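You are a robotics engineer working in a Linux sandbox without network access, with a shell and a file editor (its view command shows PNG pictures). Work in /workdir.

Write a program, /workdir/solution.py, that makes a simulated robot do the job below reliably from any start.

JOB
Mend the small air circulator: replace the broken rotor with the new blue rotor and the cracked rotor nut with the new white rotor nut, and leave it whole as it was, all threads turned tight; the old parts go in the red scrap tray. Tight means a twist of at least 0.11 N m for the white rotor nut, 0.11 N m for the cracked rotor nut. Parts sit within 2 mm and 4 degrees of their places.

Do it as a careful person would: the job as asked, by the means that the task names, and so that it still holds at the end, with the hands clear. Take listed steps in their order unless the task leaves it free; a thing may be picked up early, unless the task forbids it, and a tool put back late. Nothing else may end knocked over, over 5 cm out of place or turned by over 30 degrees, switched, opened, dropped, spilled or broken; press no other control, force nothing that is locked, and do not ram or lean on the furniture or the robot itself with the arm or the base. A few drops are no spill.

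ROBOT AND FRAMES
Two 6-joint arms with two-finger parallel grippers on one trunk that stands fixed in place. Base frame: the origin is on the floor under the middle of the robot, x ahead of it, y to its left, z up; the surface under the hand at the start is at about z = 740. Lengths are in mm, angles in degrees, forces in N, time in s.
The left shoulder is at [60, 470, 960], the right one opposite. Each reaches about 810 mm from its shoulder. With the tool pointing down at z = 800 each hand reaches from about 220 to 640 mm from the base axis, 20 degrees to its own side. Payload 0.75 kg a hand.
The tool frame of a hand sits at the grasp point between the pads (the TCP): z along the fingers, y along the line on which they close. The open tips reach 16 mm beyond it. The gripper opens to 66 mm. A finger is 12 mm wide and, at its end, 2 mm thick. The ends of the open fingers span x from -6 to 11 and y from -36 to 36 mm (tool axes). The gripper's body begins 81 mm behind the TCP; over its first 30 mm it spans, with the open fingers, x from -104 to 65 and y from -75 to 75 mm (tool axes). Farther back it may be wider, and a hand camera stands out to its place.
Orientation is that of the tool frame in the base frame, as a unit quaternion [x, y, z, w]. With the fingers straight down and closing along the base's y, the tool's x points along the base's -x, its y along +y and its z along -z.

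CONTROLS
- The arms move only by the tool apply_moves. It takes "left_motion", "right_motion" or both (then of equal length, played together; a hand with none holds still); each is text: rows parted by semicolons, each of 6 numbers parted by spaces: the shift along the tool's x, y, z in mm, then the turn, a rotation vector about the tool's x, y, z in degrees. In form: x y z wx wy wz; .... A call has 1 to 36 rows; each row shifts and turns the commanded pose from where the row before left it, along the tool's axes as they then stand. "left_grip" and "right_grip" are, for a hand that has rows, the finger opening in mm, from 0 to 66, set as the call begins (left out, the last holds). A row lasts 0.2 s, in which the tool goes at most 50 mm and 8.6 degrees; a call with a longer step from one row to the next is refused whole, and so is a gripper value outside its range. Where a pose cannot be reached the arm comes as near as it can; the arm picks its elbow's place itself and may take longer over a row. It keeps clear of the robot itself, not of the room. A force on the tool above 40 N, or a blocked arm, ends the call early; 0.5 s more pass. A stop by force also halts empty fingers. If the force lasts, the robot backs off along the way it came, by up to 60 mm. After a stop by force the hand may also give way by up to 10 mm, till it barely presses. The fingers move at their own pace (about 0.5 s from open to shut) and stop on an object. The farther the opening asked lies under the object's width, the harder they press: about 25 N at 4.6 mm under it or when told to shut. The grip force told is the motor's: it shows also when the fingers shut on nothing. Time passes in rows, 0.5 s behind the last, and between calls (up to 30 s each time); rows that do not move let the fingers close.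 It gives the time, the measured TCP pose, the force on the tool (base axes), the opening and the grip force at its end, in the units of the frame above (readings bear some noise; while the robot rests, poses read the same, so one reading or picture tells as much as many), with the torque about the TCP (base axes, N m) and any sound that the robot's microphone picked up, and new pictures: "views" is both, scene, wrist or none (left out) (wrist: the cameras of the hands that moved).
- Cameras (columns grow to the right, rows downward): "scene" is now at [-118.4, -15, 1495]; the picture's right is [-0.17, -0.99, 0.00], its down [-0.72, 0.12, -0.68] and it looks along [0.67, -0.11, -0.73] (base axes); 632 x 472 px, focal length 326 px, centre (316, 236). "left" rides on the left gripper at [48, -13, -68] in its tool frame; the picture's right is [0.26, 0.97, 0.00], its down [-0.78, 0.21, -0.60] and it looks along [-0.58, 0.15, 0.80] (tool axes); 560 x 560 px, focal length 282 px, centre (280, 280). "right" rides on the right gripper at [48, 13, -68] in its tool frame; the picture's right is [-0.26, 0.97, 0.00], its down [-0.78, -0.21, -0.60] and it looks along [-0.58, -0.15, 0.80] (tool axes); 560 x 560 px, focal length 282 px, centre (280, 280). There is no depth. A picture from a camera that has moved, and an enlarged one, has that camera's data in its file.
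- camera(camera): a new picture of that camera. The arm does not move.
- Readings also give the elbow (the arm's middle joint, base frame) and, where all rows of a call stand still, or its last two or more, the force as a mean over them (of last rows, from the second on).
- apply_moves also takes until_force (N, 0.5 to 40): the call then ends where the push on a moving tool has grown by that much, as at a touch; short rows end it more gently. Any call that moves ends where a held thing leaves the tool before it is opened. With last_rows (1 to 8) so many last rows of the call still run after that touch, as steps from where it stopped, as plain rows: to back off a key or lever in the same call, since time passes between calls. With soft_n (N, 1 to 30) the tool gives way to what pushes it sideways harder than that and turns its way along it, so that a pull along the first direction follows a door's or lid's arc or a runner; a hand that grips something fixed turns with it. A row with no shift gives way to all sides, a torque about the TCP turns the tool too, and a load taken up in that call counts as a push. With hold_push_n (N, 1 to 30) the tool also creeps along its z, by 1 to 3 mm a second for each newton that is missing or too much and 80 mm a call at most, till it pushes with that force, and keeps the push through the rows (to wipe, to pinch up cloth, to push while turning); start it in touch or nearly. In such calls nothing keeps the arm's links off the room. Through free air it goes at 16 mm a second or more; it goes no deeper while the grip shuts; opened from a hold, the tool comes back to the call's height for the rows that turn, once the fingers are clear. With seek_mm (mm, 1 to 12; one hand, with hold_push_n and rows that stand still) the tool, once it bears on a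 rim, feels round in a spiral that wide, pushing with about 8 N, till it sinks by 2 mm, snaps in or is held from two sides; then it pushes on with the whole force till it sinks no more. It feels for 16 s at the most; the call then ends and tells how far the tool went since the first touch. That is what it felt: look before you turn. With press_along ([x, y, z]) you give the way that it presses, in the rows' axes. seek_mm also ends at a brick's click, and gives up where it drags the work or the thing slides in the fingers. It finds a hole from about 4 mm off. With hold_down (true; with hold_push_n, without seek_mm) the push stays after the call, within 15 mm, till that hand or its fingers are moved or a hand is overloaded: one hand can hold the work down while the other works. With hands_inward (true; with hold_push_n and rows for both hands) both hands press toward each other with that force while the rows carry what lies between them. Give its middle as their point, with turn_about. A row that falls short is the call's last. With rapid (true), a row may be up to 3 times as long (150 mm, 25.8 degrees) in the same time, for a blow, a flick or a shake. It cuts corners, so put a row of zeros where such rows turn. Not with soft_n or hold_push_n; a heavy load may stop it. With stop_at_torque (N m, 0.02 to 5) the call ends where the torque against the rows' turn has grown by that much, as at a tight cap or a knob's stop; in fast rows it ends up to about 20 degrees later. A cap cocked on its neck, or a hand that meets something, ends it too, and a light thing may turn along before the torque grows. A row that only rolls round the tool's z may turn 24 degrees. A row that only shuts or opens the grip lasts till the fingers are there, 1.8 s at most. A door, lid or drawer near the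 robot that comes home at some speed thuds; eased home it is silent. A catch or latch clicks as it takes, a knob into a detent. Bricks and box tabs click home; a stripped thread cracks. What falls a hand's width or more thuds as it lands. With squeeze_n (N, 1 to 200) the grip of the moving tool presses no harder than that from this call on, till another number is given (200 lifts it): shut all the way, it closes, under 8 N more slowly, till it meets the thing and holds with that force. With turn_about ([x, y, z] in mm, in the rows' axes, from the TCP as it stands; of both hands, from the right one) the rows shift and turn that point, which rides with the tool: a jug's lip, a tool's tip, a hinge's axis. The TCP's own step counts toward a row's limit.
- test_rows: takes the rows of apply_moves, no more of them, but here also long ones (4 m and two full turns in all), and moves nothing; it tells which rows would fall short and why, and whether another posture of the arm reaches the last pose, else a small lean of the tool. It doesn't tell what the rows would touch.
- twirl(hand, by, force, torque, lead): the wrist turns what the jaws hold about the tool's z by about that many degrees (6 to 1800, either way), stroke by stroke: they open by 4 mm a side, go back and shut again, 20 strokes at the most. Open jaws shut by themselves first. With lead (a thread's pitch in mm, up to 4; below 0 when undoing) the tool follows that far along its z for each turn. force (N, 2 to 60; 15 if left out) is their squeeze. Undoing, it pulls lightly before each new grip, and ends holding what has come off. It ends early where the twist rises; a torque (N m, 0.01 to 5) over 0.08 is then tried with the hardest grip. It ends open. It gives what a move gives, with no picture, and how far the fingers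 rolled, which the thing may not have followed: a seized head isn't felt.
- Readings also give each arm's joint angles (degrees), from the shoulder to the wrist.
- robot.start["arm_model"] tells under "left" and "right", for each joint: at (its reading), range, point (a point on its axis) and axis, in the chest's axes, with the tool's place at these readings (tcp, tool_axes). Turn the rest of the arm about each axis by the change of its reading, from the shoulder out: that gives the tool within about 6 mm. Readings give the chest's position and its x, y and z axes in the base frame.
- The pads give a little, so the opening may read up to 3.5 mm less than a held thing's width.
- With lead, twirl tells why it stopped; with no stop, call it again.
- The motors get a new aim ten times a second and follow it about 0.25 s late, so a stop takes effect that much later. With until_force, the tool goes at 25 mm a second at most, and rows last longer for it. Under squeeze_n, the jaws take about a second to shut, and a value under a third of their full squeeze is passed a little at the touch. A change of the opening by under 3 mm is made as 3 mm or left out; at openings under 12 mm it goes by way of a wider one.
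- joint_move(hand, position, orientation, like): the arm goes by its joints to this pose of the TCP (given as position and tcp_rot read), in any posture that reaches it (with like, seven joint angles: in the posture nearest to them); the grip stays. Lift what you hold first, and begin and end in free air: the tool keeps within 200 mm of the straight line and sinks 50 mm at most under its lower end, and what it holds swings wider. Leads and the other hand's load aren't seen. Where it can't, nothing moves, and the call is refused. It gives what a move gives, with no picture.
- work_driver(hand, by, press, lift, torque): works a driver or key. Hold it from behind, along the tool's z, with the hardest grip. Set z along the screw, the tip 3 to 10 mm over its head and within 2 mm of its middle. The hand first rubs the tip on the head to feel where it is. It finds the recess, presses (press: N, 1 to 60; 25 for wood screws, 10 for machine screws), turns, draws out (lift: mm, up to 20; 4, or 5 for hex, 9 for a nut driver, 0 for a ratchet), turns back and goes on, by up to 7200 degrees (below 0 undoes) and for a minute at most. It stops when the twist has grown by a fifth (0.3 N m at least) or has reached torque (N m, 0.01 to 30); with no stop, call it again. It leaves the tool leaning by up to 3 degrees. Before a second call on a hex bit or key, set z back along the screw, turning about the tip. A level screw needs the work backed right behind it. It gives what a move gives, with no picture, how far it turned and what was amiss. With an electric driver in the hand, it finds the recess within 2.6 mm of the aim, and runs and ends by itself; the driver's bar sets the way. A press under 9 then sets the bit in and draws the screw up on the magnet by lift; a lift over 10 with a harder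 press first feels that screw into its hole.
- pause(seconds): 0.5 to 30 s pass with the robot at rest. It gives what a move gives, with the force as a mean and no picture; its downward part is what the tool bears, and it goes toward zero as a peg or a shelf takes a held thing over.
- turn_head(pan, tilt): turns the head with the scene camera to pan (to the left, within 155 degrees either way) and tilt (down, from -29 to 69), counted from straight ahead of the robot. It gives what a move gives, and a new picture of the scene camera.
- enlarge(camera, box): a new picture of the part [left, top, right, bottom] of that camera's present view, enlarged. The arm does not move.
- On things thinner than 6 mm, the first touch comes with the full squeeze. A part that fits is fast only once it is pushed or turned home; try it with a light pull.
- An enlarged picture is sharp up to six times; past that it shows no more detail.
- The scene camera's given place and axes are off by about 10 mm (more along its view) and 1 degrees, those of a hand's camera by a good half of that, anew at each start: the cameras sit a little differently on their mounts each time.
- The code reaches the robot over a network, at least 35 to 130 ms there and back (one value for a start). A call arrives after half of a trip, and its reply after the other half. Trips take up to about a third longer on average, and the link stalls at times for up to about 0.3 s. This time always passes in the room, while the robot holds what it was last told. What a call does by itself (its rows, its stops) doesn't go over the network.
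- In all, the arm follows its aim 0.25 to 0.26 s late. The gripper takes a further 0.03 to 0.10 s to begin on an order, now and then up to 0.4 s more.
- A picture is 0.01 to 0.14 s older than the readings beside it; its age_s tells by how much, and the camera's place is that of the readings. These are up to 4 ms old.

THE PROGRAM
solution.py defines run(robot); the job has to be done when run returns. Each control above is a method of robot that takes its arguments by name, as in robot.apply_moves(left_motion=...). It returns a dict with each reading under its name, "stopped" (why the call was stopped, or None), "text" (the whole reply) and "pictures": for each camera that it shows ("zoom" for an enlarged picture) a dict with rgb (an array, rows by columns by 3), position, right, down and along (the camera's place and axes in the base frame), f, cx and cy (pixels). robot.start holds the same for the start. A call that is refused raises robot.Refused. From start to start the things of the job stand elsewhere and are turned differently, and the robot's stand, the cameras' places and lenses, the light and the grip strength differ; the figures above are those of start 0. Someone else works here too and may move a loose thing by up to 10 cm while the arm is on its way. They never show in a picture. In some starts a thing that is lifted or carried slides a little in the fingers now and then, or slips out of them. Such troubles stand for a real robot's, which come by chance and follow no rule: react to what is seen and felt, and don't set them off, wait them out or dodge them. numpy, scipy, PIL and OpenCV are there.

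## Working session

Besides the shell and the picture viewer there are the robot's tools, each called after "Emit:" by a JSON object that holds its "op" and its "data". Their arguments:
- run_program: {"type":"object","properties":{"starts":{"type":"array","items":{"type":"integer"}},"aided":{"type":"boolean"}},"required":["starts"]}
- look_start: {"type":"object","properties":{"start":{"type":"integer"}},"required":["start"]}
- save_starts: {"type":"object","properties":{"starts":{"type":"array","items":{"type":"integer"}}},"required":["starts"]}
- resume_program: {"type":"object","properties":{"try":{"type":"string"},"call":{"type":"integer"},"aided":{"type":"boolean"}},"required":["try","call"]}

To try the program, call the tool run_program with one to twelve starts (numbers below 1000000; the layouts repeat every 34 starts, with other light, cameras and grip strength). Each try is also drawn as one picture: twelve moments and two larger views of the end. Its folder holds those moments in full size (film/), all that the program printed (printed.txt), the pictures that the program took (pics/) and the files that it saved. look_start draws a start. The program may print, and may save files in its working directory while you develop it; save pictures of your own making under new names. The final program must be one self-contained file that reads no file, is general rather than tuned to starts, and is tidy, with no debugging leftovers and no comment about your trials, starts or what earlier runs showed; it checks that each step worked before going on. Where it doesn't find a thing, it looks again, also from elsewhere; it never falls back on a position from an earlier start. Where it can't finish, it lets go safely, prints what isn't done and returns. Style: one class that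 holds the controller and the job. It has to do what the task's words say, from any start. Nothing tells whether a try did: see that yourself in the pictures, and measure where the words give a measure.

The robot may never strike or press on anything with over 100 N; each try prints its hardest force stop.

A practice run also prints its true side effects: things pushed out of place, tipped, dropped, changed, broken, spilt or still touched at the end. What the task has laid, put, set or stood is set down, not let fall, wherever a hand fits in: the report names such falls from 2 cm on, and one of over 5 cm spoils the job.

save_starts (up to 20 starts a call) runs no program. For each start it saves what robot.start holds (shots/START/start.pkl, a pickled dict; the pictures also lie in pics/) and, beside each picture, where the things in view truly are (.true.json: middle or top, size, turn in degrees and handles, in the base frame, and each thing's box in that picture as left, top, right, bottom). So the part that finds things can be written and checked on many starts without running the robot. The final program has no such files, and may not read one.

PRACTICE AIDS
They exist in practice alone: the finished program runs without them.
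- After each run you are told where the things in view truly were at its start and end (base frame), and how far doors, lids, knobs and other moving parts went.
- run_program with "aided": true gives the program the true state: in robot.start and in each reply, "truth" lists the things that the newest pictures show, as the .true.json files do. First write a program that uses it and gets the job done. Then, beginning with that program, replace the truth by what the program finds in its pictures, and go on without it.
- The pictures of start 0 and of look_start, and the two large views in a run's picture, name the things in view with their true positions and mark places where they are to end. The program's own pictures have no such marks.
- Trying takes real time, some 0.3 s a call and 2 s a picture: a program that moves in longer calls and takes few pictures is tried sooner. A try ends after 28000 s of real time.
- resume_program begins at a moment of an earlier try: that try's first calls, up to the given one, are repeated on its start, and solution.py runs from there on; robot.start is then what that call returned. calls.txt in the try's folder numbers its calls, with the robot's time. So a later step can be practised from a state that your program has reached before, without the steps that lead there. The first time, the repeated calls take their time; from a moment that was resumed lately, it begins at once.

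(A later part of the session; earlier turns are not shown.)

```bash
cd /workdir; for d in $(ls -d runs/* | tail -12); do echo "=== $d"; grep -e '^##' -e While -e STOP -e SOUND -e GAVE -e Error -e LOSE -e SETBACK -e 'real time' -e NOLOC -e NOHOLD $d/out.txt | sed 's/  */ /g' | cut -c1-170 | awk '/^##/{printf "#%s ",$2;next}{print}'; done
```

```text
=== runs/049_start1
#0 #1  SOUND 54 pop
#2  SOUND 101 pop
#3 #4 #5 #6 #7 #8 #9 #10 #11  SOUND 542 snap
#12  550 NOLOC guard pin h13 s0.35 o0 [-126.3 -242.6 0.9] y32.1 t0.0 T [-131, -246, 7] y31 t77
 SETBACK 550 [('guard pin', 'missing', '[-127.6 -243.5 1. ] y32.1 t0.0', '[1, 91, 93] y-1 t0 [-131, -246, 7] y31 t77')]
While fitting the first guard pin: the guard pin isn't where it was seen.
 SETBACK 565 []
While fitting the first guard pin: the right hand finds no way to hold the guard pin.
 SETBACK 565 []
While fitting the first guard pin: the right hand finds no way to hold the guard pin.
 SETBACK 565 []
While fitting the first guard pin: the right hand finds no way to hold the guard pin.
GAVE UP
real time 981 cpu 39
=== runs/049_start17
#0 #1  SOUND 55 pop
#2  SOUND 92 pop
 SOUND 94 thud
 STOP 103 apply_moves stopped in row 1 (right hand): the held thing left the tool; the commanded pose is now the measured one
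 SETBACK 108 []
While drawing the second guard pin: the fingers didn't close on the guard pin.
 115 NOLOC guard pin h4 s0.08 o1 [-1.8 87.3 92.9] y0.3 t0.0 T [43, 74, -4] y-16 t81
 SETBACK 115 [('guard pin', 'missing', '[ 4.7 89.4 93.2] y0.3 t0.1', '[43, 74, -4] y-16 t81')]
While drawing the second guard pin: the guard pin isn't where it was seen.
 SETBACK 127 []
While drawing the second guard pin: the right hand finds no way to hold the guard pin.
 SETBACK 127 []
While drawing the second guard pin: the right hand finds no way to hold the guard pin.
GAVE UP
real time 280 cpu 32
=== runs/049_start2
#0 #1  SOUND 56 pop
#2  SOUND 89 pop
#3 #4 #5 #6 #7 #8 #9  411 NOLOC fan h45 s0.65 o0 [-0. 0.3 -0.2] y-0.8 t0.1 T [0, 0, 0] y0 t0
#10  SETBACK 569 []
While fitting the guard: the guard doesn't go into its place.
 SETBACK 654 []
While fitting the guard: the guard doesn't go into its place.
 SETBACK 736 []
While fitting the guard: the guard doesn't go into its place.
 SETBACK 818 []
While fitting the guard: the guard doesn't go into its place.
GAVE UP
real time 1163 cpu 24
=== runs/049_start20
#0 #1  SOUND 54 pop
#2  SOUND 98 pop
#3 #4 #5 #6 #7  SETBACK 321 []
While fitting the blue rotor: the fingers met something on the way to the blue rotor.
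 347 NOLOC blue rotor h14 s0.10 o1 [-138.2 71.2 0.7] y-58.0 t0.1 T [-102, 124, 0] y-7 t0
 SETBACK 347 [('blue rotor', 'missing', '[-153.1 87.5 0. ] y-27.6 t0.0', '[-102, 124, 0] y-7 t0')]
While fitting the blue rotor: the blue rotor isn't where it was seen.
#8 #9 #10 #11  566 NOLOC guard pin h23 s0.49 o0 [-126.2 -182.6 1. ] y-1.2 t0.0 T [-130, -185, 4] y30 t77
 SETBACK 566 [('guard pin', 'missing', '[-128.1 -182.7 1. ] y-1.2 t0.0', '[-130, -185, 4] y30 t77 [-131, -245, 1] y34 t0')]
While fitting the second guard pin: the guard pin isn't where it was seen.
 SETBACK 597 []
While fitting the second guard pin: the right arm can't reach a place it needs.
 SETBACK 597 []
While fitting the second guard pin: the right hand finds no way to hold the guard pin.
 SETBACK 597 []
While fitting the second guard pin: the right hand finds no way to hold the guard pin.
GAVE UP
real time 1036 cpu 56
=== runs/049_start22
#0 #1  SOUND 58 pop
#2  SOUND 93 pop
#3 #4 #5 #6 #7 #8 #9 #10  SETBACK 591 []
While fitting the guard: the guard doesn't go into its place.
#11  SETBACK 646 []
While fitting the second guard pin: the right arm can't reach a place it needs.
 SETBACK 646 []
While fitting the second guard pin: the right arm can't reach a place it needs.
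 SETBACK 646 []
While fitting the second guard pin: the right arm can't reach a place it needs.
 SETBACK 646 []
While fitting the second guard pin: the right arm can't reach a place it needs.
GAVE UP
real time 1032 cpu 23
=== runs/049_start26
#0 #1  SOUND 62 pop
#2  SOUND 97 pop
#3 #4  STOP 205 apply_moves stopped in row 1 (right hand): the held thing left the tool; the commanded pose is now the measured one
 SETBACK 206 []
While unscrewing the cracked nut: the fingers didn't close on the cracked rotor nut.
 336 NOLOC fan h25 s0.49 o1 [-20.2 7. -0.3] y-1.0 t0.3 T [-21, 4, 0] y16 t0
 346 NOLOC fan h27 s0.49 o1 [-20.6 8. -0.2] y-1.0 t0.3 T [-22, 5, 0] y16 t0
 355 NOLOC fan h26 s0.49 o1 [-24.4 7.8 -0.2] y-1.0 t0.3 T [-25, 5, 0] y20 t0
 SETBACK 381 []
While unscrewing the cracked nut: the fingers didn't close on the cracked rotor nut.
 389 NOLOC cracked rotor nut h7 s0.10 o2 [-20.9 7.1 106.1] y15.1 t0.0 T [17, 10, 53] y-13 t173
 SETBACK 389 [('cracked rotor nut', 'missing', '[-22. 0.7 106.2] y15.1 t0.1', '[17, 10, 53] y-13 t173')]
While unscrewing the cracked nut: the cracked rotor nut isn't where it was seen.
#5  SETBACK 400 []
While putting the cracked nut in the tray: neither hand can get at the cracked rotor nut.
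 SETBACK 400 []
While putting the cracked nut in the tray: neither hand can get at the cracked rotor nut.
 SETBACK 400 []
While putting the cracked nut in the tray: neither hand can get at the cracked rotor nut.
 SETBACK 400 []
While putting the cracked nut in the tray: neither hand can get at the cracked rotor nut.
GAVE UP
real time 674 cpu 24
=== runs/049_start30
#0 #1  SOUND 56 pop
#2  SOUND 93 pop
#3 #4  SETBACK 287 []
While unscrewing the cracked nut: the fingers didn't close on the cracked rotor nut.
#5 #6  SETBACK 420 []
While putting the broken rotor in the tray: the left arm can't reach a place it needs.
 SETBACK 421 []
While putting the broken rotor in the tray: the left arm can't reach a place it needs.
 SETBACK 421 []
While putting the broken rotor in the tray: the left arm can't reach a place it needs.
 SETBACK 421 []
While putting the broken rotor in the tray: the left arm can't reach a place it needs.
GAVE UP
real time 646 cpu 19
=== runs/049_start33
#0 #1  SOUND 54 pop
#2  SETBACK 87 []
While drawing the second guard pin: the fingers met something on the way to the guard pin.
 SOUND 102 pop
#3 #4  176 NOLOC fan h20 s0.43 o0 [ 0.9 4.7 -0.2] y0.3 t0.1 T [0, 0, 0] y0 t0
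 186 NOLOC fan h22 s0.46 o0 [ 0.5 5. -0.1] y0.3 t0.1 T [-1, 0, 0] y0 t0
 227 NOLOC fan h25 s0.36 o5 [-15.8 3.6 0.1] y35.3 t0.0 T [-16, 3, 0] y15 t0
 238 NOLOC fan h17 s0.15 o0 [-1.5 -5.2 0.3] y25.6 t0.1 T [-21, 6, 0] y20 t0
 249 NOLOC fan h20 s0.27 o0 [-3.9 -2.3 0. ] y35.3 t0.1 T [-5, -7, 0] y1 t0
 SETBACK 256 []
While unscrewing the cracked nut: the fingers didn't close on the cracked rotor nut.
 309 NOLOC fan h39 s0.52 o2 [-1.4 4.8 1.1] y83.9 t0.2 T [0, 3, 0] y-9 t0
 317 NOLOC fan h22 s0.22 o0 [ 5.7 -3.4 -0.1] y75.0 t0.2 T [-11, 5, 0] y0 t0
 327 NOLOC fan h22 s0.25 o0 [-6.7 4.4 0.3] y75.0 t0.1 T [-20, 8, 0] y10 t0
 SETBACK 334 []
While unscrewing the cracked nut: the fingers didn't close on the cracked rotor nut.
 339 NOLOC fan h15 s0.17 o0 [-12.2 4.4 0.1] y75.0 t0.0 T [-20, 8, 0] y10 t0
 SETBACK 339 []
While unscrewing the cracked nut: the fan isn't seen where it should be.
 341 NOLOC fan h19 s0.22 o0 [-11.4 -1.4 0.4] y75.0 t0.0 T [-20, 8, 0] y10 t0
 SETBACK 341 []
While unscrewing the cracked nut: the fan isn't seen where it should be.
GAVE UP
real time 522 cpu 18
=== runs/049_start4
#0 #1  SOUND 56 pop
 SOUND 57 snap
 SOUND 62 pop
#2  SOUND 91 pop
#3 #4 #5 #6 #7  SETBACK 318 []
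While fitting the blue rotor: the fingers met something on the way to the blue rotor.
#8 #9 #10 #11  558 NOLOC fan h14 s0.29 o0 [-2.2 2.2 -0.1] y0.9 t0.0 T [-1, 1, 0] y1 t0
 SETBACK 558 []
While fitting the second guard pin: the fan isn't seen where it should be.
 SOUND 579 snap
#12  SOUND 619 snap
real time 1074 cpu 23
=== runs/049_start7
#0 #1  SOUND 55 pop
#2  SOUND 96 pop
 SOUND 98 thud
 SETBACK 102 []
While drawing the second guard pin: the fingers didn't close on the guard pin.
 107 NOLOC fan h31 s0.54 o0 [ 0.3 -1.6 0.2] y-0.1 t0.1 T [1, 0, 0] y-1 t0
 SETBACK 107 []
While drawing the second guard pin: the fan isn't seen where it should be.
 109 NOLOC fan h30 s0.53 o1 [-0.1 -1.1 -0. ] y-0.1 t0.1 T [1, 0, 0] y-1 t0
 SETBACK 109 []
While drawing the second guard pin: the fan isn't seen where it should be.
 111 NOLOC fan h30 s0.52 o0 [ 0.4 -0.8 0. ] y-0.1 t0.0 T [1, 0, 0] y-1 t0
 SETBACK 111 []
While drawing the second guard pin: the fan isn't seen where it should be.
GAVE UP
real time 209 cpu 13
=== runs/049_start8
#0 #1  SOUND 56 pop
#2  SOUND 92 pop
#3 #4 #5 #6  SETBACK 307 []
While putting the broken rotor in the tray: the fingers didn't close on the broken rotor.
 SETBACK 314 []
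While putting the broken rotor in the tray: the left arm can't reach a place it needs.
 SETBACK 328 []
While putting the broken rotor in the tray: the fingers didn't close on the broken rotor.
#7 #8 #9 #10 #11  SOUND 601 snap
#12  SOUND 700 thud
real time 1238 cpu 25
=== runs/049_start9
#0 #1  SOUND 54 pop
#2  SOUND 85 pop
#3 #4 #5 #6 #7 #8 #9  389 NOLOC fan h41 s0.54 o1 [-1.3 -2.6 -0.1] y-11.4 t0.2 T [-1, -3, 0] y-1 t0
 418 NOLOC fan h38 s0.58 o0 [-1.7 -2.6 0.1] y-11.4 t0.2 T [-2, -3, 0] y-1 t0
 458 NOLOC fan h34 s0.56 o0 [-1.5 -2.6 0.1] y-12.4 t0.1 T [-1, -2, 0] y-1 t0
#10 #11  SOUND 553 snap
#12 real time 1010 cpu 23
```

```bash
cd /workdir && f(){ echo "=== $1"; sed 's/lag \[[^]]*\]//; s/  */ /g; s/\[ /[/g' runs/$1/out.txt | awk "/^## $2 /{p=1} /^## $3 /{p=0} p" | cut -c1-190; }; f 049_start1 1 2; f 049_start20 2 3; f 049_start17 2 3;  f 049_start7 2 3
```

```text
=== 049_start1
## 1 drawing the first guard pin
 45 approach right guard pin hd 0 lean 0
 48 loc fan h37 s1.00 o0 [-0.1 -0.1 -0.3] y0.1 t0.0 T [0, 0, 0] y0 t0
 49 loc guard pin h38 s1.00 o0 [-0. -92. 93.3] y0.1 t0.0 T [0, -92, 93] y0 t0
 53 creep [-0. -92. 108.8] 8 err [0.7 -0. 0.2] Fz 9.5
 SOUND 54 pop
 shut 54 pt [0.7 -91.5 108.9] F [-2.7 -2.2 8.5] Mz -0.08 gap 14.8
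 55 creep [0.7 -92. 111. ] 0 err [-0. 0.5 -1.7] Fz -3.4
 shut 59 pt [-1.2 -91.8 114.9] F [1.3 -0.3 0.8] Mz 0.03 gap 15.5
 64 hold guard pin h34 s1.00 o0 d [-0. 0. 0.] [-0.2 -0.2 0.6] [-130.1 -244.7 25.5] y31.9 t0.0 T [-130, -245, 26] y33 t0
 65 loc pin holder h49 s1.00 o0 [-130. -244.9 0.4] y-0.0 t0.0 T 
 settle [-1.4 -0.9 0.3] 6 [0.4 0.4 0.1] [0.4 0.4 0.1] fr [23 55 55 10 23 25]
 73 creep [-130.6 -245.3 11.4] 0 err [-1.2 -0.8 -0.1] Fz 5.9
 74 creep [-130. -244.9 3.9] 0 err [6.7 4.9 4.1] Fz 10.3
 75 creep [-123.2 -240. 13. ] 0 err [1.2 0.2 1.1] Fz -2.9
 settle [6.2 4.2 -1.9] 5 [1.6 0.7 0.4] [0. -0. -0.4] fr [25 55 55 10 9 25]
 81 creep [-131. -245.7 11.4] 0 err [-1.6 -0.8 -1. ] Fz 1.4
 82 creep [-130. -244.9 3.9] 0 err [1.7 1. 0.9] Fz 4.7
 83 creep [-130. -244.9 2.4] 0 err [2.4 1.5 1.6] Fz 6.1
== dump s02 call 85 t 145.9
=== 049_start20
## 2 drawing the second guard pin
 76 approach right guard pin hd 37 lean 15
 80 loc fan h54 s0.87 o0 [0.2 0.2 0.2] y0.1 t0.0 T [0, 0, 0] y0 t0
 81 loc guard pin h44 s0.94 o0 [0.3 92.3 93.1] y0.1 t0.1 T [0, 92, 93] y0 t0
 85 creep [0.3 92.3 110.5] 8 err [0.4 1.3 2.1] Fz 9.1
 shut 86 pt [1. 93. 112.6] F [-1.6 -1.9 9.9] Mz 0.00 gap 15.6
 87 creep [0.7 93.5 113.6] 0 err [0.1 -0.6 -0.7] Fz -1.7
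 88 creep [0.7 93.5 113.6] -3 err [-0. -0.6 -0.6] Fz -6.7
 89 creep [0.7 93.5 113.6] -6 err [2.3 -0.7 -0.7] Fz -6.0
 90 creep [0.7 93.5 113.6] -9 err [4.2 -0.7 -0.1] Fz -6.6
 91 creep [0.7 93.5 113.6] -12 err [7.6 -0.3 4.3] Fz -6.6
 92 creep [0.7 93.5 114.6] 0 err [-2.1 3.4 0.1] Fz -1.0
 95 creep [0.3 92.3 110.5] 12 err [-3.4 3.7 2.1] Fz 13.3
 shut 96 pt [-3.7 96.7 112.7] F [-5.1 -4.8 13.4] Mz 0.01 gap 15.6
 97 creep [-3.1 96. 113.6] 0 err [-0.6 -0.9 0.5] Fz -6.7
 SOUND 98 pop
 98 creep [-3.1 96. 113.6] -3 err [1.9 1.5 0.6] Fz 2.9
 99 creep [-3.1 96. 114.6] 0 err [0.9 0.6 0.5] Fz -0.8
 shut 105 pt [-2.3 94.8 117.7] F [-2.7 -0.3 6. ] Mz -0.02 gap 15.3
 110 hold guard pin h35 s0.76 o7 d [-1.3 -0.3 0.6] [-2.2 1.3 0.1] [-127.7 -182.6 26.8] y-2.5 t1.3 T [-127, -183, 25] y-4 t5
 111 loc pin holder h62 s1.00 o0 [-129.7 -184.9 0.4] y-0.0 t0.0 T 
 settle [-0.1 -1.5 0.5] 6 [-0.5 -1. -1.3] [-0.4 -0.8 -0.5] fr [55 55 55 10 19 25]
 119 creep [-130.1 -185.2 11.4] 0 err [2.4 1.5 1.2] Fz 3.2
 120 creep [-129.7 -184.9 3.9] 0 err [8. 5.4 6.2] Fz 9.7
 121 creep [-121.7 -179.5 15.2] 0 err [1.7 1. 1.2] Fz -3.8
 settle [8.5 5.6 0.5] 2 [1.5 0.3 0.5] [-0.4 -0.2 0.4] fr [46 55 55 10 21 25]
 124 creep [-130.5 -185.6 11.4] 0 err [2.2 -2.5 0.4] Fz 0.9
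 125 creep [-129.7 -184.9 3.9] 0 err [5.5 0.4 3.6] Fz 5.6
 126 creep [-124.2 -184.5 12.5] 0 err [0.7 -0.7 0.2] Fz -3.0
 settle [5.4 -1. -3.2] 6 [1.9 -1.8 0.2] [0.3 0.2 0.2] fr [39 55 55 10 10 25]
 133 creep [-130.9 -185.8 11.4] 0 err [-0.5 -0. -0. ] Fz 2.4
 134 creep [-129.7 -184.9 3.9] 0 err [0.8 1.7 2.1] Fz 3.6
 135 creep [-129.7 -184.9 2.4] 0 err [1.6 2.2 2.7] Fz 3.6
== dump s03 call 137 t 208.9
=== 049_start17
## 2 drawing the second guard pin
 75 approach right guard pin hd 0 lean 10
 79 loc fan h63 s0.95 o0 [0.8 0.4 0.2] y0.3 t0.2 T [0, 0, 0] y0 t0
 80 loc guard pin h47 s0.94 o0 [0.4 92.1 93. ] y0.3 t0.1 T [0, 92, 93] y0 t0
 85 creep [0.4 92.1 109.8] 8 err [0.4 1. 2.5] Fz 13.8
 shut 86 pt [0.9 92.8 112.2] F [4.8 2.1 13.4] Mz -0.01 gap 15.4
 87 creep [0.8 93.1 113.3] 0 err [-0.1 -1. -0.6] Fz -1.9
 88 creep [0.8 93.1 113.3] -3 err [-0.1 -1. -0.6] Fz -4.2
 89 creep [0.8 93.1 113.3] -6 err [0.9 -1.5 0. ] Fz -7.0
 90 creep [0.8 93.1 113.3] -9 err [3.3 -1.7 0.5] Fz -6.5
 91 creep [0.8 93.1 113.3] -12 err [5. -2.4 2. ] Fz -7.7
 SOUND 92 pop
 92 creep [0.8 93.1 113.3] -15 err [7.7 0.4 9.6] Fz -2.3
 93 creep [0.8 93.1 114.3] 0 err [5.3 0.9 8.7] Fz 11.5
 SOUND 94 thud
 96 creep [0.4 92.1 109.8] 12 err [-1.3 1.8 2.1] Fz 16.4
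 shut 97 pt [-2. 95.1 110.6] F [4.4 3.1 18. ] Mz 0.02 gap 13.6
 98 creep [-0.9 93.9 112.9] 0 err [-1.1 0.5 -2. ] Fz 3.2
 99 creep [-0.9 93.9 112.9] -3 err [-1.1 0.5 -2. ] Fz -0.9
 100 creep [-0.9 93.9 112.9] -6 err [3.6 -0.5 0.1] Fz -4.9
 101 creep [-0.9 93.9 112.9] -9 err [2.9 -1. 1.1] Fz -6.3
 102 creep [-0.9 93.9 112.9] -12 err [7.2 -3.2 4.7] Fz -5.9
 STOP 103 apply_moves stopped in row 1 (right hand): the held thing left the tool; the commanded pose is now the measured one
 103 creep [-0.9 93.9 113.9] 0 err [-2.4 3.6 -3.4] Fz -0.7
 106 creep [0.4 92.1 109.8] 16 err [-12.9 4.6 -14.5] Fz 1.3
 shut 108 pt [-15.4 100.5 93.1] F [4.7 6.8 2.8] Mz -0.01 gap 29.6
 SETBACK 108 []
While drawing the second guard pin: the fingers didn't close on the guard pin.
 111 approach right guard pin hd 0 lean 10
 114 loc fan h39 s0.62 o0 [5. -2.5 0.1] y0.3 t0.1 T [6, -1, 0] y-5 t0
 115 NOLOC guard pin h4 s0.08 o1 [-1.8 87.3 92.9] y0.3 t0.0 T [43, 74, -4] y-16 t81
 SETBACK 115 [('guard pin', 'missing', '[4.7 89.4 93.2] y0.3 t0.1', '[43, 74, -4] y-16 t81')]
While drawing the second guard pin: the guard pin isn't where it was seen.
 search guard pin [69.5 144.5 0. ] y0.3 t0.0 T [43, 74, -4] y-16 t81 [-130, -244, 1] y7 t0
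 SETBACK 127 []
While drawing the second guard pin: the right hand finds no way to hold the guard pin.
 SETBACK 127 []
While drawing the second guard pin: the right hand finds no way to hold the guard pin.
GAVE UP
real time 280 cpu 32
=== 049_start7
## 2 drawing the second guard pin
 80 approach right guard pin hd 39 lean 25
 84 loc fan h52 s0.90 o1 [-0.8 -0.2 0.5] y-0.1 t0.2 T [0, 0, 0] y0 t0
 85 loc guard pin h45 s0.74 o0 [-0.1 91.8 93. ] y-0.1 t0.1 T [0, 92, 93] y0 t0
 91 creep [-0.1 91.8 111.4] 8 err [-0.5 0.3 2. ] Fz 11.6
 shut 92 pt [-0.6 91.8 113.4] F [2.1 2.5 9. ] Mz 0.00 gap 15.6
 93 creep [-0.6 92.1 114.4] 0 err [0.2 -0.7 -0.7] Fz 0.0
 94 creep [-0.6 92.1 114.4] -3 err [0.3 -0.7 -0.7] Fz -3.3
 95 creep [-0.6 92.1 114.4] -6 err [2.6 -1.2 0.1] Fz -4.3
 SOUND 96 pop
 96 creep [-0.6 92.1 114.4] -9 err [5.3 3. 9.4] Fz -2.6
 97 creep [-0.6 92.1 115.4] 0 err [1.8 0.9 8.7] Fz 2.5
 SOUND 98 thud
 100 creep [-0.1 91.8 111.4] 12 err [-2.6 -0.7 -0. ] Fz 11.6
 shut 102 pt [-7.9 94.5 113.8] F [-4.2 -5.4 -0.8] Mz 0.02 gap 30.0
 SETBACK 102 []
While drawing the second guard pin: the fingers didn't close on the guard pin.
 105 approach right guard pin hd 39 lean 25
 107 NOLOC fan h31 s0.54 o0 [0.3 -1.6 0.2] y-0.1 t0.1 T [1, 0, 0] y-1 t0
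 SETBACK 107 []
While drawing the second guard pin: the fan isn't seen where it should be.
 107 approach right guard pin hd 39 lean 25
 109 NOLOC fan h30 s0.53 o1 [-0.1 -1.1 -0. ] y-0.1 t0.1 T [1, 0, 0] y-1 t0
 SETBACK 109 []
While drawing the second guard pin: the fan isn't seen where it should be.
 109 approach right guard pin hd 39 lean 25
 111 NOLOC fan h30 s0.52 o0 [0.4 -0.8 0. ] y-0.1 t0.0 T [1, 0, 0] y-1 t0
 SETBACK 111 []
While drawing the second guard pin: the fan isn't seen where it should be.
GAVE UP
real time 209 cpu 13
```

```bash
cd /workdir && for d in runs/049*; do echo -n "${d#*_} "; sed 's/lag \[[^]]*\]//; s/  */ /g; s/\[ /[/g' $d/out.txt | awk '/^## 1 /{p=1} /^## 3 /{p=0} p' | awk '/approach/{printf "| hd%s L%s: ",$7,$9;on=1} on&&/creep/{for(i=1;i<=NF;i++) if($i=="err") printf "%s(%s) ",$(i-1),$NF} /SOUND/{printf "%s ",$3} /hold guard/{on=0; printf "[t %s] ",$NF}'; echo; done; f(){ echo "=== $1"; sed 's/lag \[[^]]*\]//; s/  */ /g; s/\[ /[/g' runs/$1/out.txt | awk "/^## $2 /{p=1} /^## $3 /{p=0} p" | cut -c1-190; }; f 049_start9 12 13; f 049_start8 12 13
```

```text
start1 | hd0 L0: 8(9.5) pop 0(-3.4) [t t0] | hd13 L10: 8(10.1) 0(-2.0) pop -3(-2.2) 0(1.2) [t t1] 
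start17 | hd0 L0: 8(13.7) pop 0(0.3) [t t0] | hd0 L10: 8(13.8) 0(-1.9) -3(-4.2) -6(-7.0) -9(-6.5) -12(-7.7) pop -15(-2.3) 0(11.5) thud 12(16.4) 0(3.2) -3(-0.9) -6(-4.9) -9(-6.3) -12(-5.9) 0(-0.7) 16(1.3) | hd0 L10: 
start2 | hd0 L0: 8(10.1) 0(-1.7) pop -3(-3.3) 0(1.2) [t t0] | hd0 L0: 8(13.8) pop 0(-1.9) [t t5] 
start20 | hd0 L0: 8(12.7) pop 0(-2.6) [t t1] | hd37 L15: 8(9.1) 0(-1.7) -3(-6.7) -6(-6.0) -9(-6.6) -12(-6.6) 0(-1.0) 12(13.3) 0(-6.7) pop -3(2.9) 0(-0.8) [t t5] 
start22 | hd0 L0: 8(12.4) pop 0(-2.5) [t t1] | hd0 L10: 8(5.9) pop 0(-1.2) [t t0] 
start26 | hd0 L0: 8(10.0) 0(-2.5) -3(-4.8) -6(-5.2) -9(-7.3) -12(-8.5) -15(-8.8) pop 0(-1.8) [t t2] | hd26 L30: 8(13.6) 0(-0.4) -3(-4.7) pop -6(-2.1) 0(1.5) [t t5] 
start30 | hd0 L0: 8(9.7) pop 0(-0.4) [t t3] | hd9 L20: 8(11.2) 0(-6.6) pop -3(-1.2) 0(-0.9) [t t3] 
start33 | hd0 L0: 8(12.4) pop 0(-1.0) [t t1] | hd52 L25: | hd52 L25: 8(7.2) pop 0(-3.6) [t t3] 
start4 | hd0 L0: 8(14.2) pop snap 0(-4.6) 12(15.0) pop 0(-1.7) 0(-2.4) [t t0] | hd0 L0: 8(11.3) pop 0(0.3) [t t5] 
start7 | hd0 L0: 8(9.1) pop 0(-1.5) 0(-1.3) [t t0] | hd39 L25: 8(11.6) 0(0.0) -3(-3.3) -6(-4.3) pop -9(-2.6) 0(2.5) thud 12(11.6) | hd39 L25: | hd39 L25: | hd39 L25: 
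start8 | hd0 L0: 8(12.1) pop 0(-1.5) [t t2] | hd0 L10: 8(9.5) 0(0.4) -3(-5.6) -6(-5.2) -9(-6.8) pop -12(-1.7) 0(1.4) [t t1] 
start9 | hd0 L0: 8(12.1) pop 0(-4.8) [t t3] | hd0 L0: 8(15.1) pop 0(-2.0) [t t1] 
=== 049_start9
## 12 fitting the first guard pin
 556 approach right guard pin hd 11 lean 0
 560 loc guard pin h37 s1.00 o1 [-130. -244.5 1.7] y11.1 t0.0 T [-130, -245, 1] y10 t0
 shut 563 pt [-129.5 -245.1 22.6] F [0.5 0.9 0.2] Mz -0.01 gap 15.5
 568 hold guard pin h25 s1.00 o0 d [0.1 -0.2 -0. ] [0.4 -0.1 0.6] [-4.9 -92.5 118.5] y-1.3 t0.4 T [-5, -93, 119] y-2 t1
 569 loc fan h31 s0.97 o0 [-2.2 -0.6 -0.1] y-3.3 t0.0 T [-2, -2, 0] y-3 t0
 settle [0.2 -1.4 1. ] 2 [1.2 -1.6 -1.4] [-0.3 0. -1.4] fr [37 55 55 10 14 25]
 573 creep [-7.6 -92.6 102.9] 0 err [0.2 -0.2 -0.4] Fz 1.6
 574 creep [-7.4 -92.5 95.4] 0 err [1.4 0.6 3.7] Fz 6.4
 575 creep [-6. -91.9 104.2] 0 err [0.6 0.1 0.4] Fz -1.1
 settle [1.9 0.5 -2.8] 6 [-0.7 -1.1 -0.9] [-0.1 1.1 -0.6] fr [34 55 55 10 25 25]
 582 creep [-8.4 -92.8 102.9] 0 err [-0.8 -0.5 0.3] Fz 2.9
 583 creep [-7.7 -92.5 95.4] 0 err [4.8 -0.1 6.2] Fz 9.0
 584 creep [-2.9 -92.6 106.6] 0 err [-1.4 -1.3 -1.9] Fz -2.9
 settle [3.4 -1.7 -2.7] 6 [0.4 -0.6 1.1] [0.3 0.9 1.1] fr [33 55 55 10 23 25]
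 591 creep [-8.8 -92.8 102.9] 0 err [0.7 -0.2 1.1] Fz 1.2
 592 creep [-7.7 -92.5 95.4] 0 err [3.5 -0.3 4.8] Fz 6.6
 593 creep [-4.2 -92.7 105.2] 0 err [-1. 0.3 -1.4] Fz -1.6
 settle [2.9 -0.3 -3.6] 2 [1. -0.4 -0.4] [0.2 -0.1 -0.1] fr [38 55 55 10 28 25]
 596 creep [-9.2 -92.7 102.9] 0 err [-0.2 -0.6 0.1] Fz -0.1
 597 creep [-7.7 -92.5 95.4] 0 err [2.4 -0.8 3.2] Fz 5.3
 598 creep [-5.3 -93.2 103.6] 0 err [-1.8 -0.2 -1.8] Fz -3.2
 settle [1.5 -1.6 -5.6] 4 [1.8 -0. -0.3] [-0.3 0.1 -0. ] fr [31 55 55 10 11 25]
 603 creep [-9.6 -92.3 102.9] 0 err [1.7 0.7 2.6] Fz 1.0
 604 creep [-7.7 -92.5 95.4] 0 err [-1. 0.2 0.8] Fz 0.7
 605 creep [-8.8 -92.3 91. ] 0 err [0.1 -0.1 2.5] Fz 4.8
 606 creep [-8.8 -92.3 91. ] 0 err [0.1 -0.1 2.5] Fz 3.6
 607 creep [-8.8 -92.3 91. ] 3.3333333333333335 err [1.2 0.3 1.3] Fz 6.1
 608 creep [-8.8 -92.3 91. ] 6.666666666666667 err [1.3 0.3 0.3] Fz 6.1
 609 creep [-8.8 -92.3 91. ] 10.0 err [1.3 0.3 0.3] Fz 5.2
 610 creep [-8.8 -92.3 91. ] 13.333333333333334 err [1.4 0.3 0.2] Fz 7.1
 611 creep [-8.8 -92.3 91. ] 16.063333333333333 err [1.9 0.5 -0.6] Fz 9.4
 612 creep [-8.8 -92.3 91. ] 0 err [0.5 0. 0.3] Fz -1.7
 613 creep [-8.8 -92.3 91. ] 5.333333333333333 err [0.4 0.2 1.2] Fz 1.1
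 614 creep [-8.8 -92.3 91. ] 10.666666666666666 err [1.1 0.1 -1.5] Fz 8.4
 615 creep [-8.8 -92.3 91. ] 0 err [0.7 1. -0.5] Fz -2.8
 624 creep [-7.4 -92.5 114.4] 0 err [2.7 -0.6 4.9] Fz 6.4
 625 creep [-7.4 -92.5 114.4] 1.8199999999999996 err [0.2 0.6 -0.4] Fz 1.2
 626 creep [-7.4 -92.5 114.4] 0 err [-0.2 -0.4 -0.1] Fz -1.1
 627 creep [-7.4 -92.5 114.4] 0 err [-0.3 -0.4 -0.1] Fz -1.0
== dump s13 call 628 t 853.6
real time 1010 cpu 23
=== 049_start8
## 12 fitting the first guard pin
 605 approach right guard pin hd 18 lean 0
 609 loc guard pin h39 s1.00 o1 [-129.8 -245.1 1.7] y18.2 t0.0 T [-130, -245, 1] y18 t0
 shut 614 pt [-128.7 -244.6 23.4] F [0.2 -0.1 0. ] Mz 0.03 gap 15.4
 619 hold guard pin h26 s0.93 o1 d [0.2 2.4 -0. ] [1.1 -0.1 -0.3] [-2.4 -89.3 120. ] y-0.3 t1.7 T [-2, -90, 118] y0 t5
 620 loc fan h35 s1.00 o1 [-1.8 0.5 0.1] y-3.1 t0.0 T [-2, 0, 0] y-3 t0
 settle [0. 2.6 -0.6] 6 [0.5 -0.5 -0.3] [0.1 -0.1 -0.3] fr [35 55 55 10 13 25]
 628 creep [-6.9 -91.4 103.2] 0 err [1.7 0.6 2.7] Fz 1.2
 629 creep [-6.7 -91.3 95.7] 0 err [2. 0.9 4.4] Fz 4.4
 630 creep [-4.7 -90.5 105.1] 0 err [-0.7 -0.4 -2.3] Fz -2.2
 631 creep [-4.7 -90.5 105.1] -2 err [-1. 0.1 -0.1] Fz -3.0
 settle [0.8 0.9 -2.7] 3 [0.7 -0.7 1.9] [0. 0.2 0.7] fr [35 55 55 10 23 25]
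 635 creep [-7.3 -91.8 103.2] 0 err [-0.3 0.2 1.2] Fz 1.3
 636 creep [-6.7 -91.3 95.7] 0 err [4.1 -0. 7.3] Fz 7.0
 637 creep [-2.6 -91.3 108. ] 0 err [-1.1 -0.4 -2.1] Fz -1.6
 settle [3.2 -0.5 -1.7] 4 [-0.3 -1.1 -0.2] [0.4 0.3 -0. ] fr [35 55 55 10 26 25]
 642 creep [-7.7 -91.8 103.2] 0 err [-1.2 -1.3 0.7] Fz 0.9
 643 creep [-6.7 -91.3 95.7] 0 err [2.7 -0.6 5.5] Fz 6.8
 644 creep [-4. -92. 106.2] 0 err [-0.7 0.4 -0.6] Fz -1.4
 settle [2.6 -0.5 -2.1] 6 [0.6 0.8 0.1] [-0.3 -0.7 1.1] fr [37 55 55 10 7 25]
 651 creep [-8.1 -91.5 103.2] 0 err [0.6 0.1 1.9] Fz 0.0
 652 creep [-6.7 -91.3 95.7] 0 err [0.1 -0.2 5.2] Fz 3.4
 653 creep [-6.7 -91.3 95.7] 1.5 err [1.5 -0.1 4.2] Fz 5.5
 654 creep [-5.2 -91.5 104.9] 0 err [-1. -0.1 -1. ] Fz -2.4
 settle [1.8 -0.5 -3.8] 5 [-0.4 -0.5 0.5] [-0.2 0.1 0.1] fr [37 55 55 10 9 25]
 660 creep [-8.8 -91.5 103.2] 0 err [2.5 1.1 5.3] Fz 1.0
 661 creep [-7.1 -91.3 95.7] 0 err [2.6 0.6 5.9] Fz 2.0
 662 creep [-7.1 -91.3 95.7] 1.75 err [1.7 -0.7 3.9] Fz 3.1
 663 creep [-7.1 -91.3 95.7] 3.25 err [1.9 -0.7 3.7] Fz 4.8
 664 creep [-5.1 -92.1 104.4] 0 err [-0.7 -0.1 -1.2] Fz -2.5
 settle [2.5 -1.5 -4.5] 3 [0. 1.1 0.5] [0.1 0.3 0.9] fr [45 55 55 10 7 25]
 668 creep [-9.2 -91.2 103.2] 0 err [0.5 -0. 2.5] Fz 0.7
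 669 creep [-7.1 -91.3 95.7] 0 err [0.6 0.9 2.4] Fz 0.7
 670 creep [-7.1 -91.3 95.7] 2.434354397781391 err [-0.4 0.1 1.3] Fz 3.0
 671 creep [-7.4 -91.3 91. ] 0 err [0.1 -0.2 4.4] Fz 2.8
 672 creep [-7.4 -91.3 91. ] 1.54 err [0.4 -0.5 2.2] Fz 2.6
 673 creep [-7.4 -91.3 91. ] 3.2199999999999998 err [0.7 -0.4 1.7] Fz 3.7
 674 creep [-7.4 -91.3 91. ] 4.72 err [0.9 -0.2 1.5] Fz 4.4
 675 creep [-7.4 -91.3 91. ] 0 err [1.6 1.4 1.1] Fz 1.3
 676 creep [-7.4 -91.3 91. ] 3.3333333333333335 err [-0.2 1.7 1.3] Fz 3.7
 677 creep [-7.4 -91.3 91. ] 6.666666666666667 err [0.1 1.5 1. ] Fz 6.6
 678 creep [-7.4 -91.3 91. ] 9.746666666666666 err [1.4 1.2 -0.1] Fz 8.1
 679 creep [-7.4 -91.3 91. ] 0 err [-0.1 -0.5 -1. ] Fz -0.7
 680 creep [-7.4 -91.3 91. ] 0 err [-0.1 -0.7 -1. ] Fz -2.0
 688 creep [-6.7 -91.3 114.7] 0 err [0.8 -0.3 5.2] Fz 5.5
 689 creep [-6.7 -91.3 114.7] 2.4499999999999997 err [0.9 0.3 5.2] Fz 9.5
 690 creep [-6.7 -91.3 114.7] 0 err [1.2 0.7 5.1] Fz 7.8
 691 creep [-6.7 -91.3 114.7] 5.333333333333333 err [1.6 0.7 5.1] Fz 11.6
 692 creep [-6.7 -91.3 114.7] 9.113333333333333 err [1.7 0.7 4.9] Fz 15.2
 693 creep [-6.7 -91.3 114.7] 10.613333333333333 err [1.7 1. 4.8] Fz 15.5
 694 creep [-6.7 -91.3 114.7] 12.113333333333333 err [1.6 0.6 4.7] Fz 17.4
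 695 creep [-6.7 -91.3 114.7] 0 err [1.6 1.1 4.9] Fz 9.5
 696 creep [-6.7 -91.3 114.7] 8.0 err [1.6 0.9 4.9] Fz 14.6
 697 creep [-6.7 -91.3 114.7] 15.28 err [1.8 1. 4.6] Fz 20.4
 698 creep [-6.7 -91.3 114.7] 18.5 err [1.3 -0.4 4. ] Fz 22.7
 699 creep [-6.7 -91.3 114.7] 20.11 err [-3.8 1.1 -11.6] Fz 19.0
 SOUND 700 thud
== dump s13 call 700 t 1012.8
real time 1238 cpu 25
```

```bash
cd /workdir && cat > f.sh <<'E'
#!/bin/bash
# f.sh run from to [width]
echo "=== $1"; sed 's/lag \[[^]]*\]//; s/  */ /g; s/\[ /[/g; s/\(\.[0-9]\)[0-9]\{5,\}/\1/g' /workdir/runs/$1/out.txt | awk "/^## $2 /{p=1} /^## $3 /{p=0} p" | cut -c1-${4:-170}
E
chmod +x f.sh; ./f.sh 049_start2 10 11 | head -42; for s in 20 22 4 9 1 8; do ./f.sh 049_start$s 10 11 | grep -v settle | head -16; done
```

```text
=== 049_start2
## 10 fitting the guard
 472 loc fan h109 s0.84 o0 [-1.2 0.4 0. ] y-0.7 t0.1 T [-1, 0, 0] y-1 t0
 472 approach right guard hd 0 lean 0
 475 loc guard h39 s1.00 o0 [-20.6 -418.6 -9.5] y0.1 t0.1 T [-20, -419, -9] y0 t0
 shut 481 pt [-21.8 -418.8 28.5] F [-0.9 1.6 0.2] Mz -0.03 gap 40.8
 486 hold guard h78 s0.63 o3 d [0.1 -0.1 0.3] [-0.2 -0. 3.4] [-0.8 -1.3 111.8] y-1.2 t0.3 T [-1, -1, 111] y2 t0
 settle [0.6 -1.6 1. ] 6 [-0.4 -0.7 -0.5] [-0.2 -0.3 0.8] fr [31 55 55 10 20 25]
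 494 creep [-1.2 0.3 100. ] 0 err [1.3 2. 2.7] Fz 0.5
 495 creep [-1. 0.4 95. ] 0 err [1.2 2. 5.2] Fz 1.8
 496 creep [-1. 0.4 95. ] 1.89 err [1.1 2. 4.6] Fz 4.8
 497 creep [0.1 2.4 104.7] 0 err [0.5 -0.2 -1. ] Fz -1.0
 settle [1.4 1.7 -0.9] 6 [-1.4 -0.3 -0.3] [1.6 1.7 -0.5] fr [32 55 55 10 10 25]
 504 creep [-1.6 -0.1 100. ] 0 err [1.1 0.8 3.9] Fz 0.9
 505 creep [-1. 0.4 95. ] 0 err [0.8 0.4 4.9] Fz 2.3
 506 creep [-1. 0.4 95. ] 1.54 err [2. 1.4 4.4] Fz 4.5
 507 creep [0.9 1.8 104.5] 0 err [-1.3 -1.7 -0.3] Fz -2.7
 settle [0.9 0.1 -0.4] 6 [-1.4 -0.8 -0.1] [0.1 0.5 0.1] fr [32 55 55 10 7 25]
 514 creep [-2. -0.5 100. ] 0 err [1.4 0.3 1.4] Fz -1.1
 515 creep [-1. 0.4 95. ] 0 err [2.2 0.6 4.9] Fz 2.0
 516 creep [-1. 0.4 95. ] 1.75 err [1.7 1.1 4.8] Fz 3.2
 517 creep [-1. 0.4 95. ] 3.25 err [1.7 0.9 4.5] Fz 5.8
 518 creep [0.7 1.4 104.6] 0 err [-1.2 -0.9 -4.5] Fz -2.9
 519 creep [0.7 1.4 104.6] -2 err [0.6 0.3 -0.4] Fz -2.8
 settle [2.9 1.9 -0.4] 1 [0.3 0.1 -0.5] fr [32 55 55 10 11 25]
 521 creep [-2.4 -0.9 100. ] 0 err [0.1 0.1 0.3] Fz 0.9
 522 creep [-1. 0.4 95. ] 0 err [0.8 0.9 4.5] Fz 3.1
 523 creep [-1. 0.4 95. ] 1.5 err [0.9 0.9 4.5] Fz 4.6
 524 creep [-0.1 1.3 104.6] 0 err [-0.9 -1.3 -3.7] Fz -1.8
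 525 creep [-0.1 1.3 104.6] -2 err [0.5 -0.4 -0.1] Fz -1.9
 settle [2.7 2. -0. ] 6 [1.3 0.3 0. ] [-0.1 0.3 0. ] fr [31 55 55 10 12 25]
 532 creep [-3.1 -1.6 100. ] 0 err [1.5 1.1 3.7] Fz 1.3
 533 creep [-1.4 0.1 95. ] 0 err [1.6 0.6 4.5] Fz 3.3
 534 creep [-1.4 0.1 95. ] 1.5 err [2. 1. 4.5] Fz 4.0
 535 creep [0.6 1.1 104.6] 0 err [0.3 0.6 -2.5] Fz -1.8
 536 creep [0.6 1.1 104.6] -2 err [-0.1 -0.7 -1.1] Fz -2.4
 settle [3.2 1.9 -1.1] 4 [-0.6 0.7 -0.1] [-0.1 -0.3 0. ] fr [34 55 55 10 7 25]
 541 creep [-3.5 -2. 100. ] 0 err [1.4 0.9 2.3] Fz 1.0
 542 creep [-1.4 0.1 95. ] 0 err [1.6 1. 4.4] Fz 4.5
 543 creep [0.2 1.1 104.5] 0 err [0.3 -0.8 -2.1] Fz -1.0
 settle [3.7 2.2 -2.2] 2 [0.9 -0. -0.8] [0.4 -0.3 -0.8] fr [38 55 55 10 18 25]
 546 creep [-3.9 -2.4 100. ] 0 err [0.1 1.8 2.3] Fz 0.3
=== 049_start20
## 10 fitting the guard
 538 loc fan h115 s0.83 o0 [-1.4 2.9 0.1] y-2.2 t0.1 T [-1, 3, 0] y-2 t0
 538 approach right guard hd 0 lean 0
 541 loc guard h38 s1.00 o0 [-17.1 -420. -9.3] y0.5 t0.0 T [-17, -420, -9] y0 t0
 shut 545 pt [-16.7 -420.1 28.9] F [-4. 0.4 0.3] Mz 0.01 gap 40.8
 550 hold guard h119 s0.96 o0 d [0.1 0.1 0.1] [-0.2 0.1 0.4] [-1.7 2.5 116.7] y-1.8 t0.1 T [-2, 2, 117] y-2 t0
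 558 creep [-1.4 2.8 100.1] 0 err [-1.1 -0.1 -1. ] Fz 2.8
 559 creep [-1.3 3. 95.1] 0 err [0. 1.8 2.4] Fz 5.2
 560 creep [-1.3 3. 92.1] 0 err [0.4 2. 5.1] Fz 6.2
== dump s11 call 562 t 842.0
=== 049_start22
## 10 fitting the guard
 495 loc fan h104 s0.87 o0 [2.6 3.1 0.1] y-1.6 t0.1 T [3, 3, 0] y-2 t0
 495 approach right guard hd -0 lean 0
 498 loc guard h40 s1.00 o0 [-20.6 -418.6 -9. ] y-0.3 t0.0 T [-21, -418, -9] y0 t0
 shut 503 pt [-19.9 -418.5 27.7] F [0.8 0.2 0.4] Mz 0.00 gap 40.6
 508 hold guard h77 s0.86 o0 d [0.2 -0.1 -0.1] [0.1 -0.2 0.3] [4.3 3.7 111.8] y-2.0 t0.3 T [4, 4, 112] y-2 t0
 511 creep [2.5 3.1 100.1] 0 err [-0.7 -0.7 2.4] Fz 0.8
 512 creep [2.7 3.2 95.1] 0 err [1.6 1.1 4.7] Fz 1.3
 513 creep [2.7 3.2 95.1] 2.2 err [0.4 0.9 4.4] Fz 3.3
 514 creep [2.7 3.2 95.1] 3.7 err [0.2 1. 4.3] Fz 4.9
 515 creep [2.9 4.1 104.3] 0 err [-1.6 -3. -5.1] Fz -1.6
 516 creep [2.9 4.1 104.3] -2 err [-1.6 -0.2 -1.9] Fz -3.0
 523 creep [2.5 2. 100.1] 0 err [-0.1 0.7 2.1] Fz -0.5
 524 creep [2.7 2.5 95.1] 0 err [2. 1.7 4.3] Fz 2.1
 525 creep [2.7 2.5 95.1] 1.68 err [0.7 0.9 4.6] Fz 2.3
=== 049_start4
## 10 fitting the guard
 488 loc fan h110 s0.83 o0 [-1. 0.8 0. ] y0.9 t0.0 T [-1, 1, 0] y1 t0
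 488 approach right guard hd -0 lean 0
 491 loc guard h39 s1.00 o1 [-19.5 -418.5 -9.4] y-0.1 t0.0 T [-19, -418, -9] y0 t0
 shut 498 pt [-21. -418.4 28.1] F [-0.6 0.5 0.6] Mz 0.04 gap 40.8
 503 hold guard h116 s0.94 o1 d [0.1 -0.1 -0.2] [1.2 0.1 0.3] [-3.6 -1.4 115.7] y1.4 t0.0 T [-4, -2, 115] y1 t0
 511 creep [-1.1 0.7 100. ] 0 err [-0.1 1.2 2.6] Fz 0.0
 512 creep [-0.9 0.8 95. ] 0 err [1.8 1.1 4.9] Fz 2.2
 513 creep [-0.9 0.8 95. ] 1.6 err [1.1 0.3 4.6] Fz 3.2
 514 creep [-0.9 0.8 95. ] 3.11 err [1. 0.2 4.2] Fz 6.4
 515 creep [0.1 0.9 104.2] 0 err [-1.4 -0.2 -2.2] Fz -2.1
 522 creep [-2.2 0.6 100. ] 0 err [0.1 0.7 2.6] Fz 2.0
 523 creep [-1.6 0.8 95. ] 0 err [-0.7 -0.6 4. ] Fz 1.7
 524 creep [-1.6 0.8 95. ] 1.9 err [-0.1 -0.2 3.9] Fz 3.1
 525 creep [-1.6 0.8 95. ] 3.46 err [-0.1 -0.2 3.9] Fz 4.6
=== 049_start9
## 10 fitting the guard
 470 loc fan h90 s0.92 o0 [-0.8 -2.5 0.1] y-2.0 t0.1 T [-1, -3, 0] y-2 t0
 470 approach right guard hd 0 lean 0
 473 loc guard h42 s1.00 o0 [-20.3 -419.9 -9.2] y0.0 t0.1 T [-21, -420, -9] y0 t0
 shut 480 pt [-19.6 -421.7 29. ] F [0.5 1. 0.2] Mz 0.00 gap 40.7
 485 hold guard h86 s0.87 o0 d [-0.2 -0. 0.2] [0.9 0.1 -0.6] [-4.7 -2.1 118. ] y-2.0 t0.1 T [-5, -2, 118] y-2 t0
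 493 creep [-1.1 -2.5 100.1] 0 err [-1.3 3.7 0.3] Fz 0.9
 494 creep [-1. -2.4 95.1] 0 err [-1.3 3.7 4.8] Fz 6.5
 495 creep [-2.2 1.3 104.9] 0 err [-2.2 -1.4 -4.2] Fz -3.2
 496 creep [-2.2 1.3 104.9] -2 err [0.7 -0.2 -0.4] Fz -2.2
 501 creep [-0.7 -2.9 100.1] 0 err [-2. 1.9 -0. ] Fz -0.1
 502 creep [-1. -2.4 95.1] 0 err [0.2 -0.4 0. ] Fz 0.7
 503 creep [-0.9 -2.4 92.1] 0 err [0. 1.4 2.3] Fz 4.6
== dump s11 call 505 t 735.4
=== 049_start1
## 10 fitting the guard
 472 loc fan h110 s0.88 o0 [-1.2 -1.4 -0. ] y-1.4 t0.1 T [-1, -1, 0] y-1 t0
 472 approach right guard hd 0 lean 0
 475 loc guard h41 s1.00 o1 [-19.4 -420.7 -9.4] y0.2 t0.1 T [-19, -421, -9] y0 t0
 shut 479 pt [-18.6 -421.8 28. ] F [-2.1 -0.4 0.1] Mz 0.01 gap 40.5
 484 hold guard h79 s0.80 o0 d [0.1 0.3 -0.1] [0.5 -0.1 -0.1] [-0.4 0.5 119.3] y-1.2 t0.6 T [0, 0, 118] y-1 t1
 490 creep [-1.2 -1.5 100. ] 0 err [-0.2 -0.5 -0.1] Fz -0.1
 491 creep [-1.1 -1.4 95. ] 0 err [0.7 2. 3.3] Fz 3.0
 492 creep [-1.1 -1.4 95. ] 1.5 err [-0.3 0.8 -0.5] Fz -0.3
 493 creep [-1.1 -1.4 92. ] 0 err [-0.1 1.2 2.4] Fz 1.3
 494 creep [-1.1 -1.4 92. ] 1.89 err [0.2 1.7 2.2] Fz 6.1
== dump s11 call 496 t 726.5
=== 049_start8
## 10 fitting the guard
 540 loc fan h98 s0.83 o0 [-0.9 -0.4 0.1] y-1.6 t0.1 T [-1, -1, 0] y-2 t0
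 540 approach right guard hd -1 lean 0
 543 loc guard h39 s1.00 o0 [-16.9 -420.9 -9. ] y-1.1 t0.0 T [-16, -420, -9] y-1 t0
 shut 549 pt [-16.7 -420.9 29.2] F [0. 0.7 0. ] Mz 0.04 gap 40.7
 554 hold guard h119 s0.96 o0 d [0.2 0. -0.2] [-0.6 -0.2 -0.1] [-0.4 0.2 117.7] y-1.4 t0.1 T [0, 0, 117] y-1 t0
 562 creep [-0.9 -0.6 100.1] 0 err [-0.6 -1.8 2.3] Fz -0.8
 563 creep [-0.7 -0.5 95.1] 0 err [-0.4 0.2 3.3] Fz 0.3
 564 creep [-0.7 -0.5 95.1] 2.94 err [-0.3 0.1 0. ] Fz 1.5
 565 creep [-0.7 -0.5 92.1] 0 err [0.3 1.5 2.8] Fz 2.7
 566 creep [-0.7 -0.5 92.1] 1.5 err [-0.2 0.4 3. ] Fz 1.2
 567 creep [-0.7 -0.5 92.1] 3.46 err [-0.3 0.2 2.2] Fz 3.4
== dump s11 call 569 t 872.9
```

```bash
cd /workdir && ls runs/049_start9/pics | sed -n '1,200p' | tr '\n' ' '; ls runs/049_start9/o_*jpg | tail -22 | tr '\n' ' '
```

```text
000_left.json 000_left.png 000_right.json 000_right.png 000_scene.json 000_scene.png 006_scene.json 006_scene.png 007_zoom.json 007_zoom.png 009_right.json 009_right.png 012_right.json 012_right.png 016_right.json 016_right.png 018_zoom.json 018_zoom.png 022_zoom.json 022_zoom.png 025_zoom.json 025_zoom.png 029_zoom.json 029_zoom.png 034_zoom.json 034_zoom.png 039_zoom.json 039_zoom.png 045_left.json 045_left.png 047_left.json 047_left.png 050_left.json 050_left.png 052_zoom.json 052_zoom.png 055_zoom.json 055_zoom.png 056_zoom.json 056_zoom.png 057_zoom.json 057_zoom.png 062_right.json 062_right.png 063_zoom.json 063_zoom.png 079_zoom.json 079_zoom.png 080_zoom.json 080_zoom.png 095_right.json 095_right.png 096_zoom.json 096_zoom.png 116_zoom.json 116_zoom.png 117_zoom.json 117_zoom.png 133_right.json 133_right.png 134_right.json 134_right.png 145_right.json 145_right.png 152_right.json 152_right.png 155_right.json 155_right.png 156_zoom.json 156_zoom.png 166_right.json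 166_right.png 168_right.json 168_right.png 169_zoom.json 169_zoom.png 181_right.json 181_right.png 190_right.json 190_right.png 199_right.json 199_right.png 207_right.json 207_right.png 216_right.json 216_right.png 228_right.json 228_right.png 236_right.json 236_right.png 245_right.json 245_right.png 253_right.json 253_right.png 262_right.json 262_right.png 268_zoom.json 268_zoom.png 277_zoom.json 277_zoom.png 284_zoom.json 284_zoom.png 287_zoom.json 287_zoom.png 296_right.json 296_right.png 297_right.json 297_right.png 307_right.json 307_right.png 315_left.json 315_left.png 324_zoom.json 324_zoom.png 327_left.json 327_left.png 336_right.json 336_right.png 348_right.json 348_right.png 349_right.json 349_right.png 362_zoom.json 362_zoom.png 374_zoom.json 374_zoom.png 375_right.json 375_right.png 398_right.json 398_right.png 401_right.json 401_right.png 402_zoom.json 402_zoom.png 412_right.json 412_right.png 421_right.json 421_right.png 432_right.json 432_right.png 443_right.json 443_right.png 454_right.json 454_right.png 462_right.json 462_right.png 473_right.json 473_right.png 504_right.json 504_right.png 516_right.json 516_right.png 520_right.json 520_right.png 532_right.json 532_right.png 557_zoom.json 557_zoom.png 567_zoom.json 567_zoom.png 568_right.json 568_right.png 609_zoom.json 609_zoom.png 617_zoom.json 617_zoom.png 618_right.json 618_right.png runs/049_start9/o_333_held_white_rotor_nut.jpg runs/049_start9/o_334_fan.jpg runs/049_start9/o_356_fan.jpg runs/049_start9/o_359_fan.jpg runs/049_start9/o_360_white_rotor_nut.jpg runs/049_start9/o_370_fan.jpg runs/049_start9/o_378_fan.jpg runs/049_start9/o_389_fan.jpg runs/049_start9/o_399_fan.jpg runs/049_start9/o_410_fan.jpg runs/049_start9/o_418_fan.jpg runs/049_start9/o_428_fan.jpg runs/049_start9/o_458_fan.jpg runs/049_start9/o_470_fan.jpg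 runs/049_start9/o_473_guard.jpg runs/049_start9/o_485_held_guard.jpg runs/049_start9/o_509_guard_pin.jpg runs/049_start9/o_519_held_guard_pin.jpg runs/049_start9/o_520_fan.jpg runs/049_start9/o_560_guard_pin.jpg runs/049_start9/o_568_held_guard_pin.jpg runs/049_start9/o_569_fan.jpg 
```

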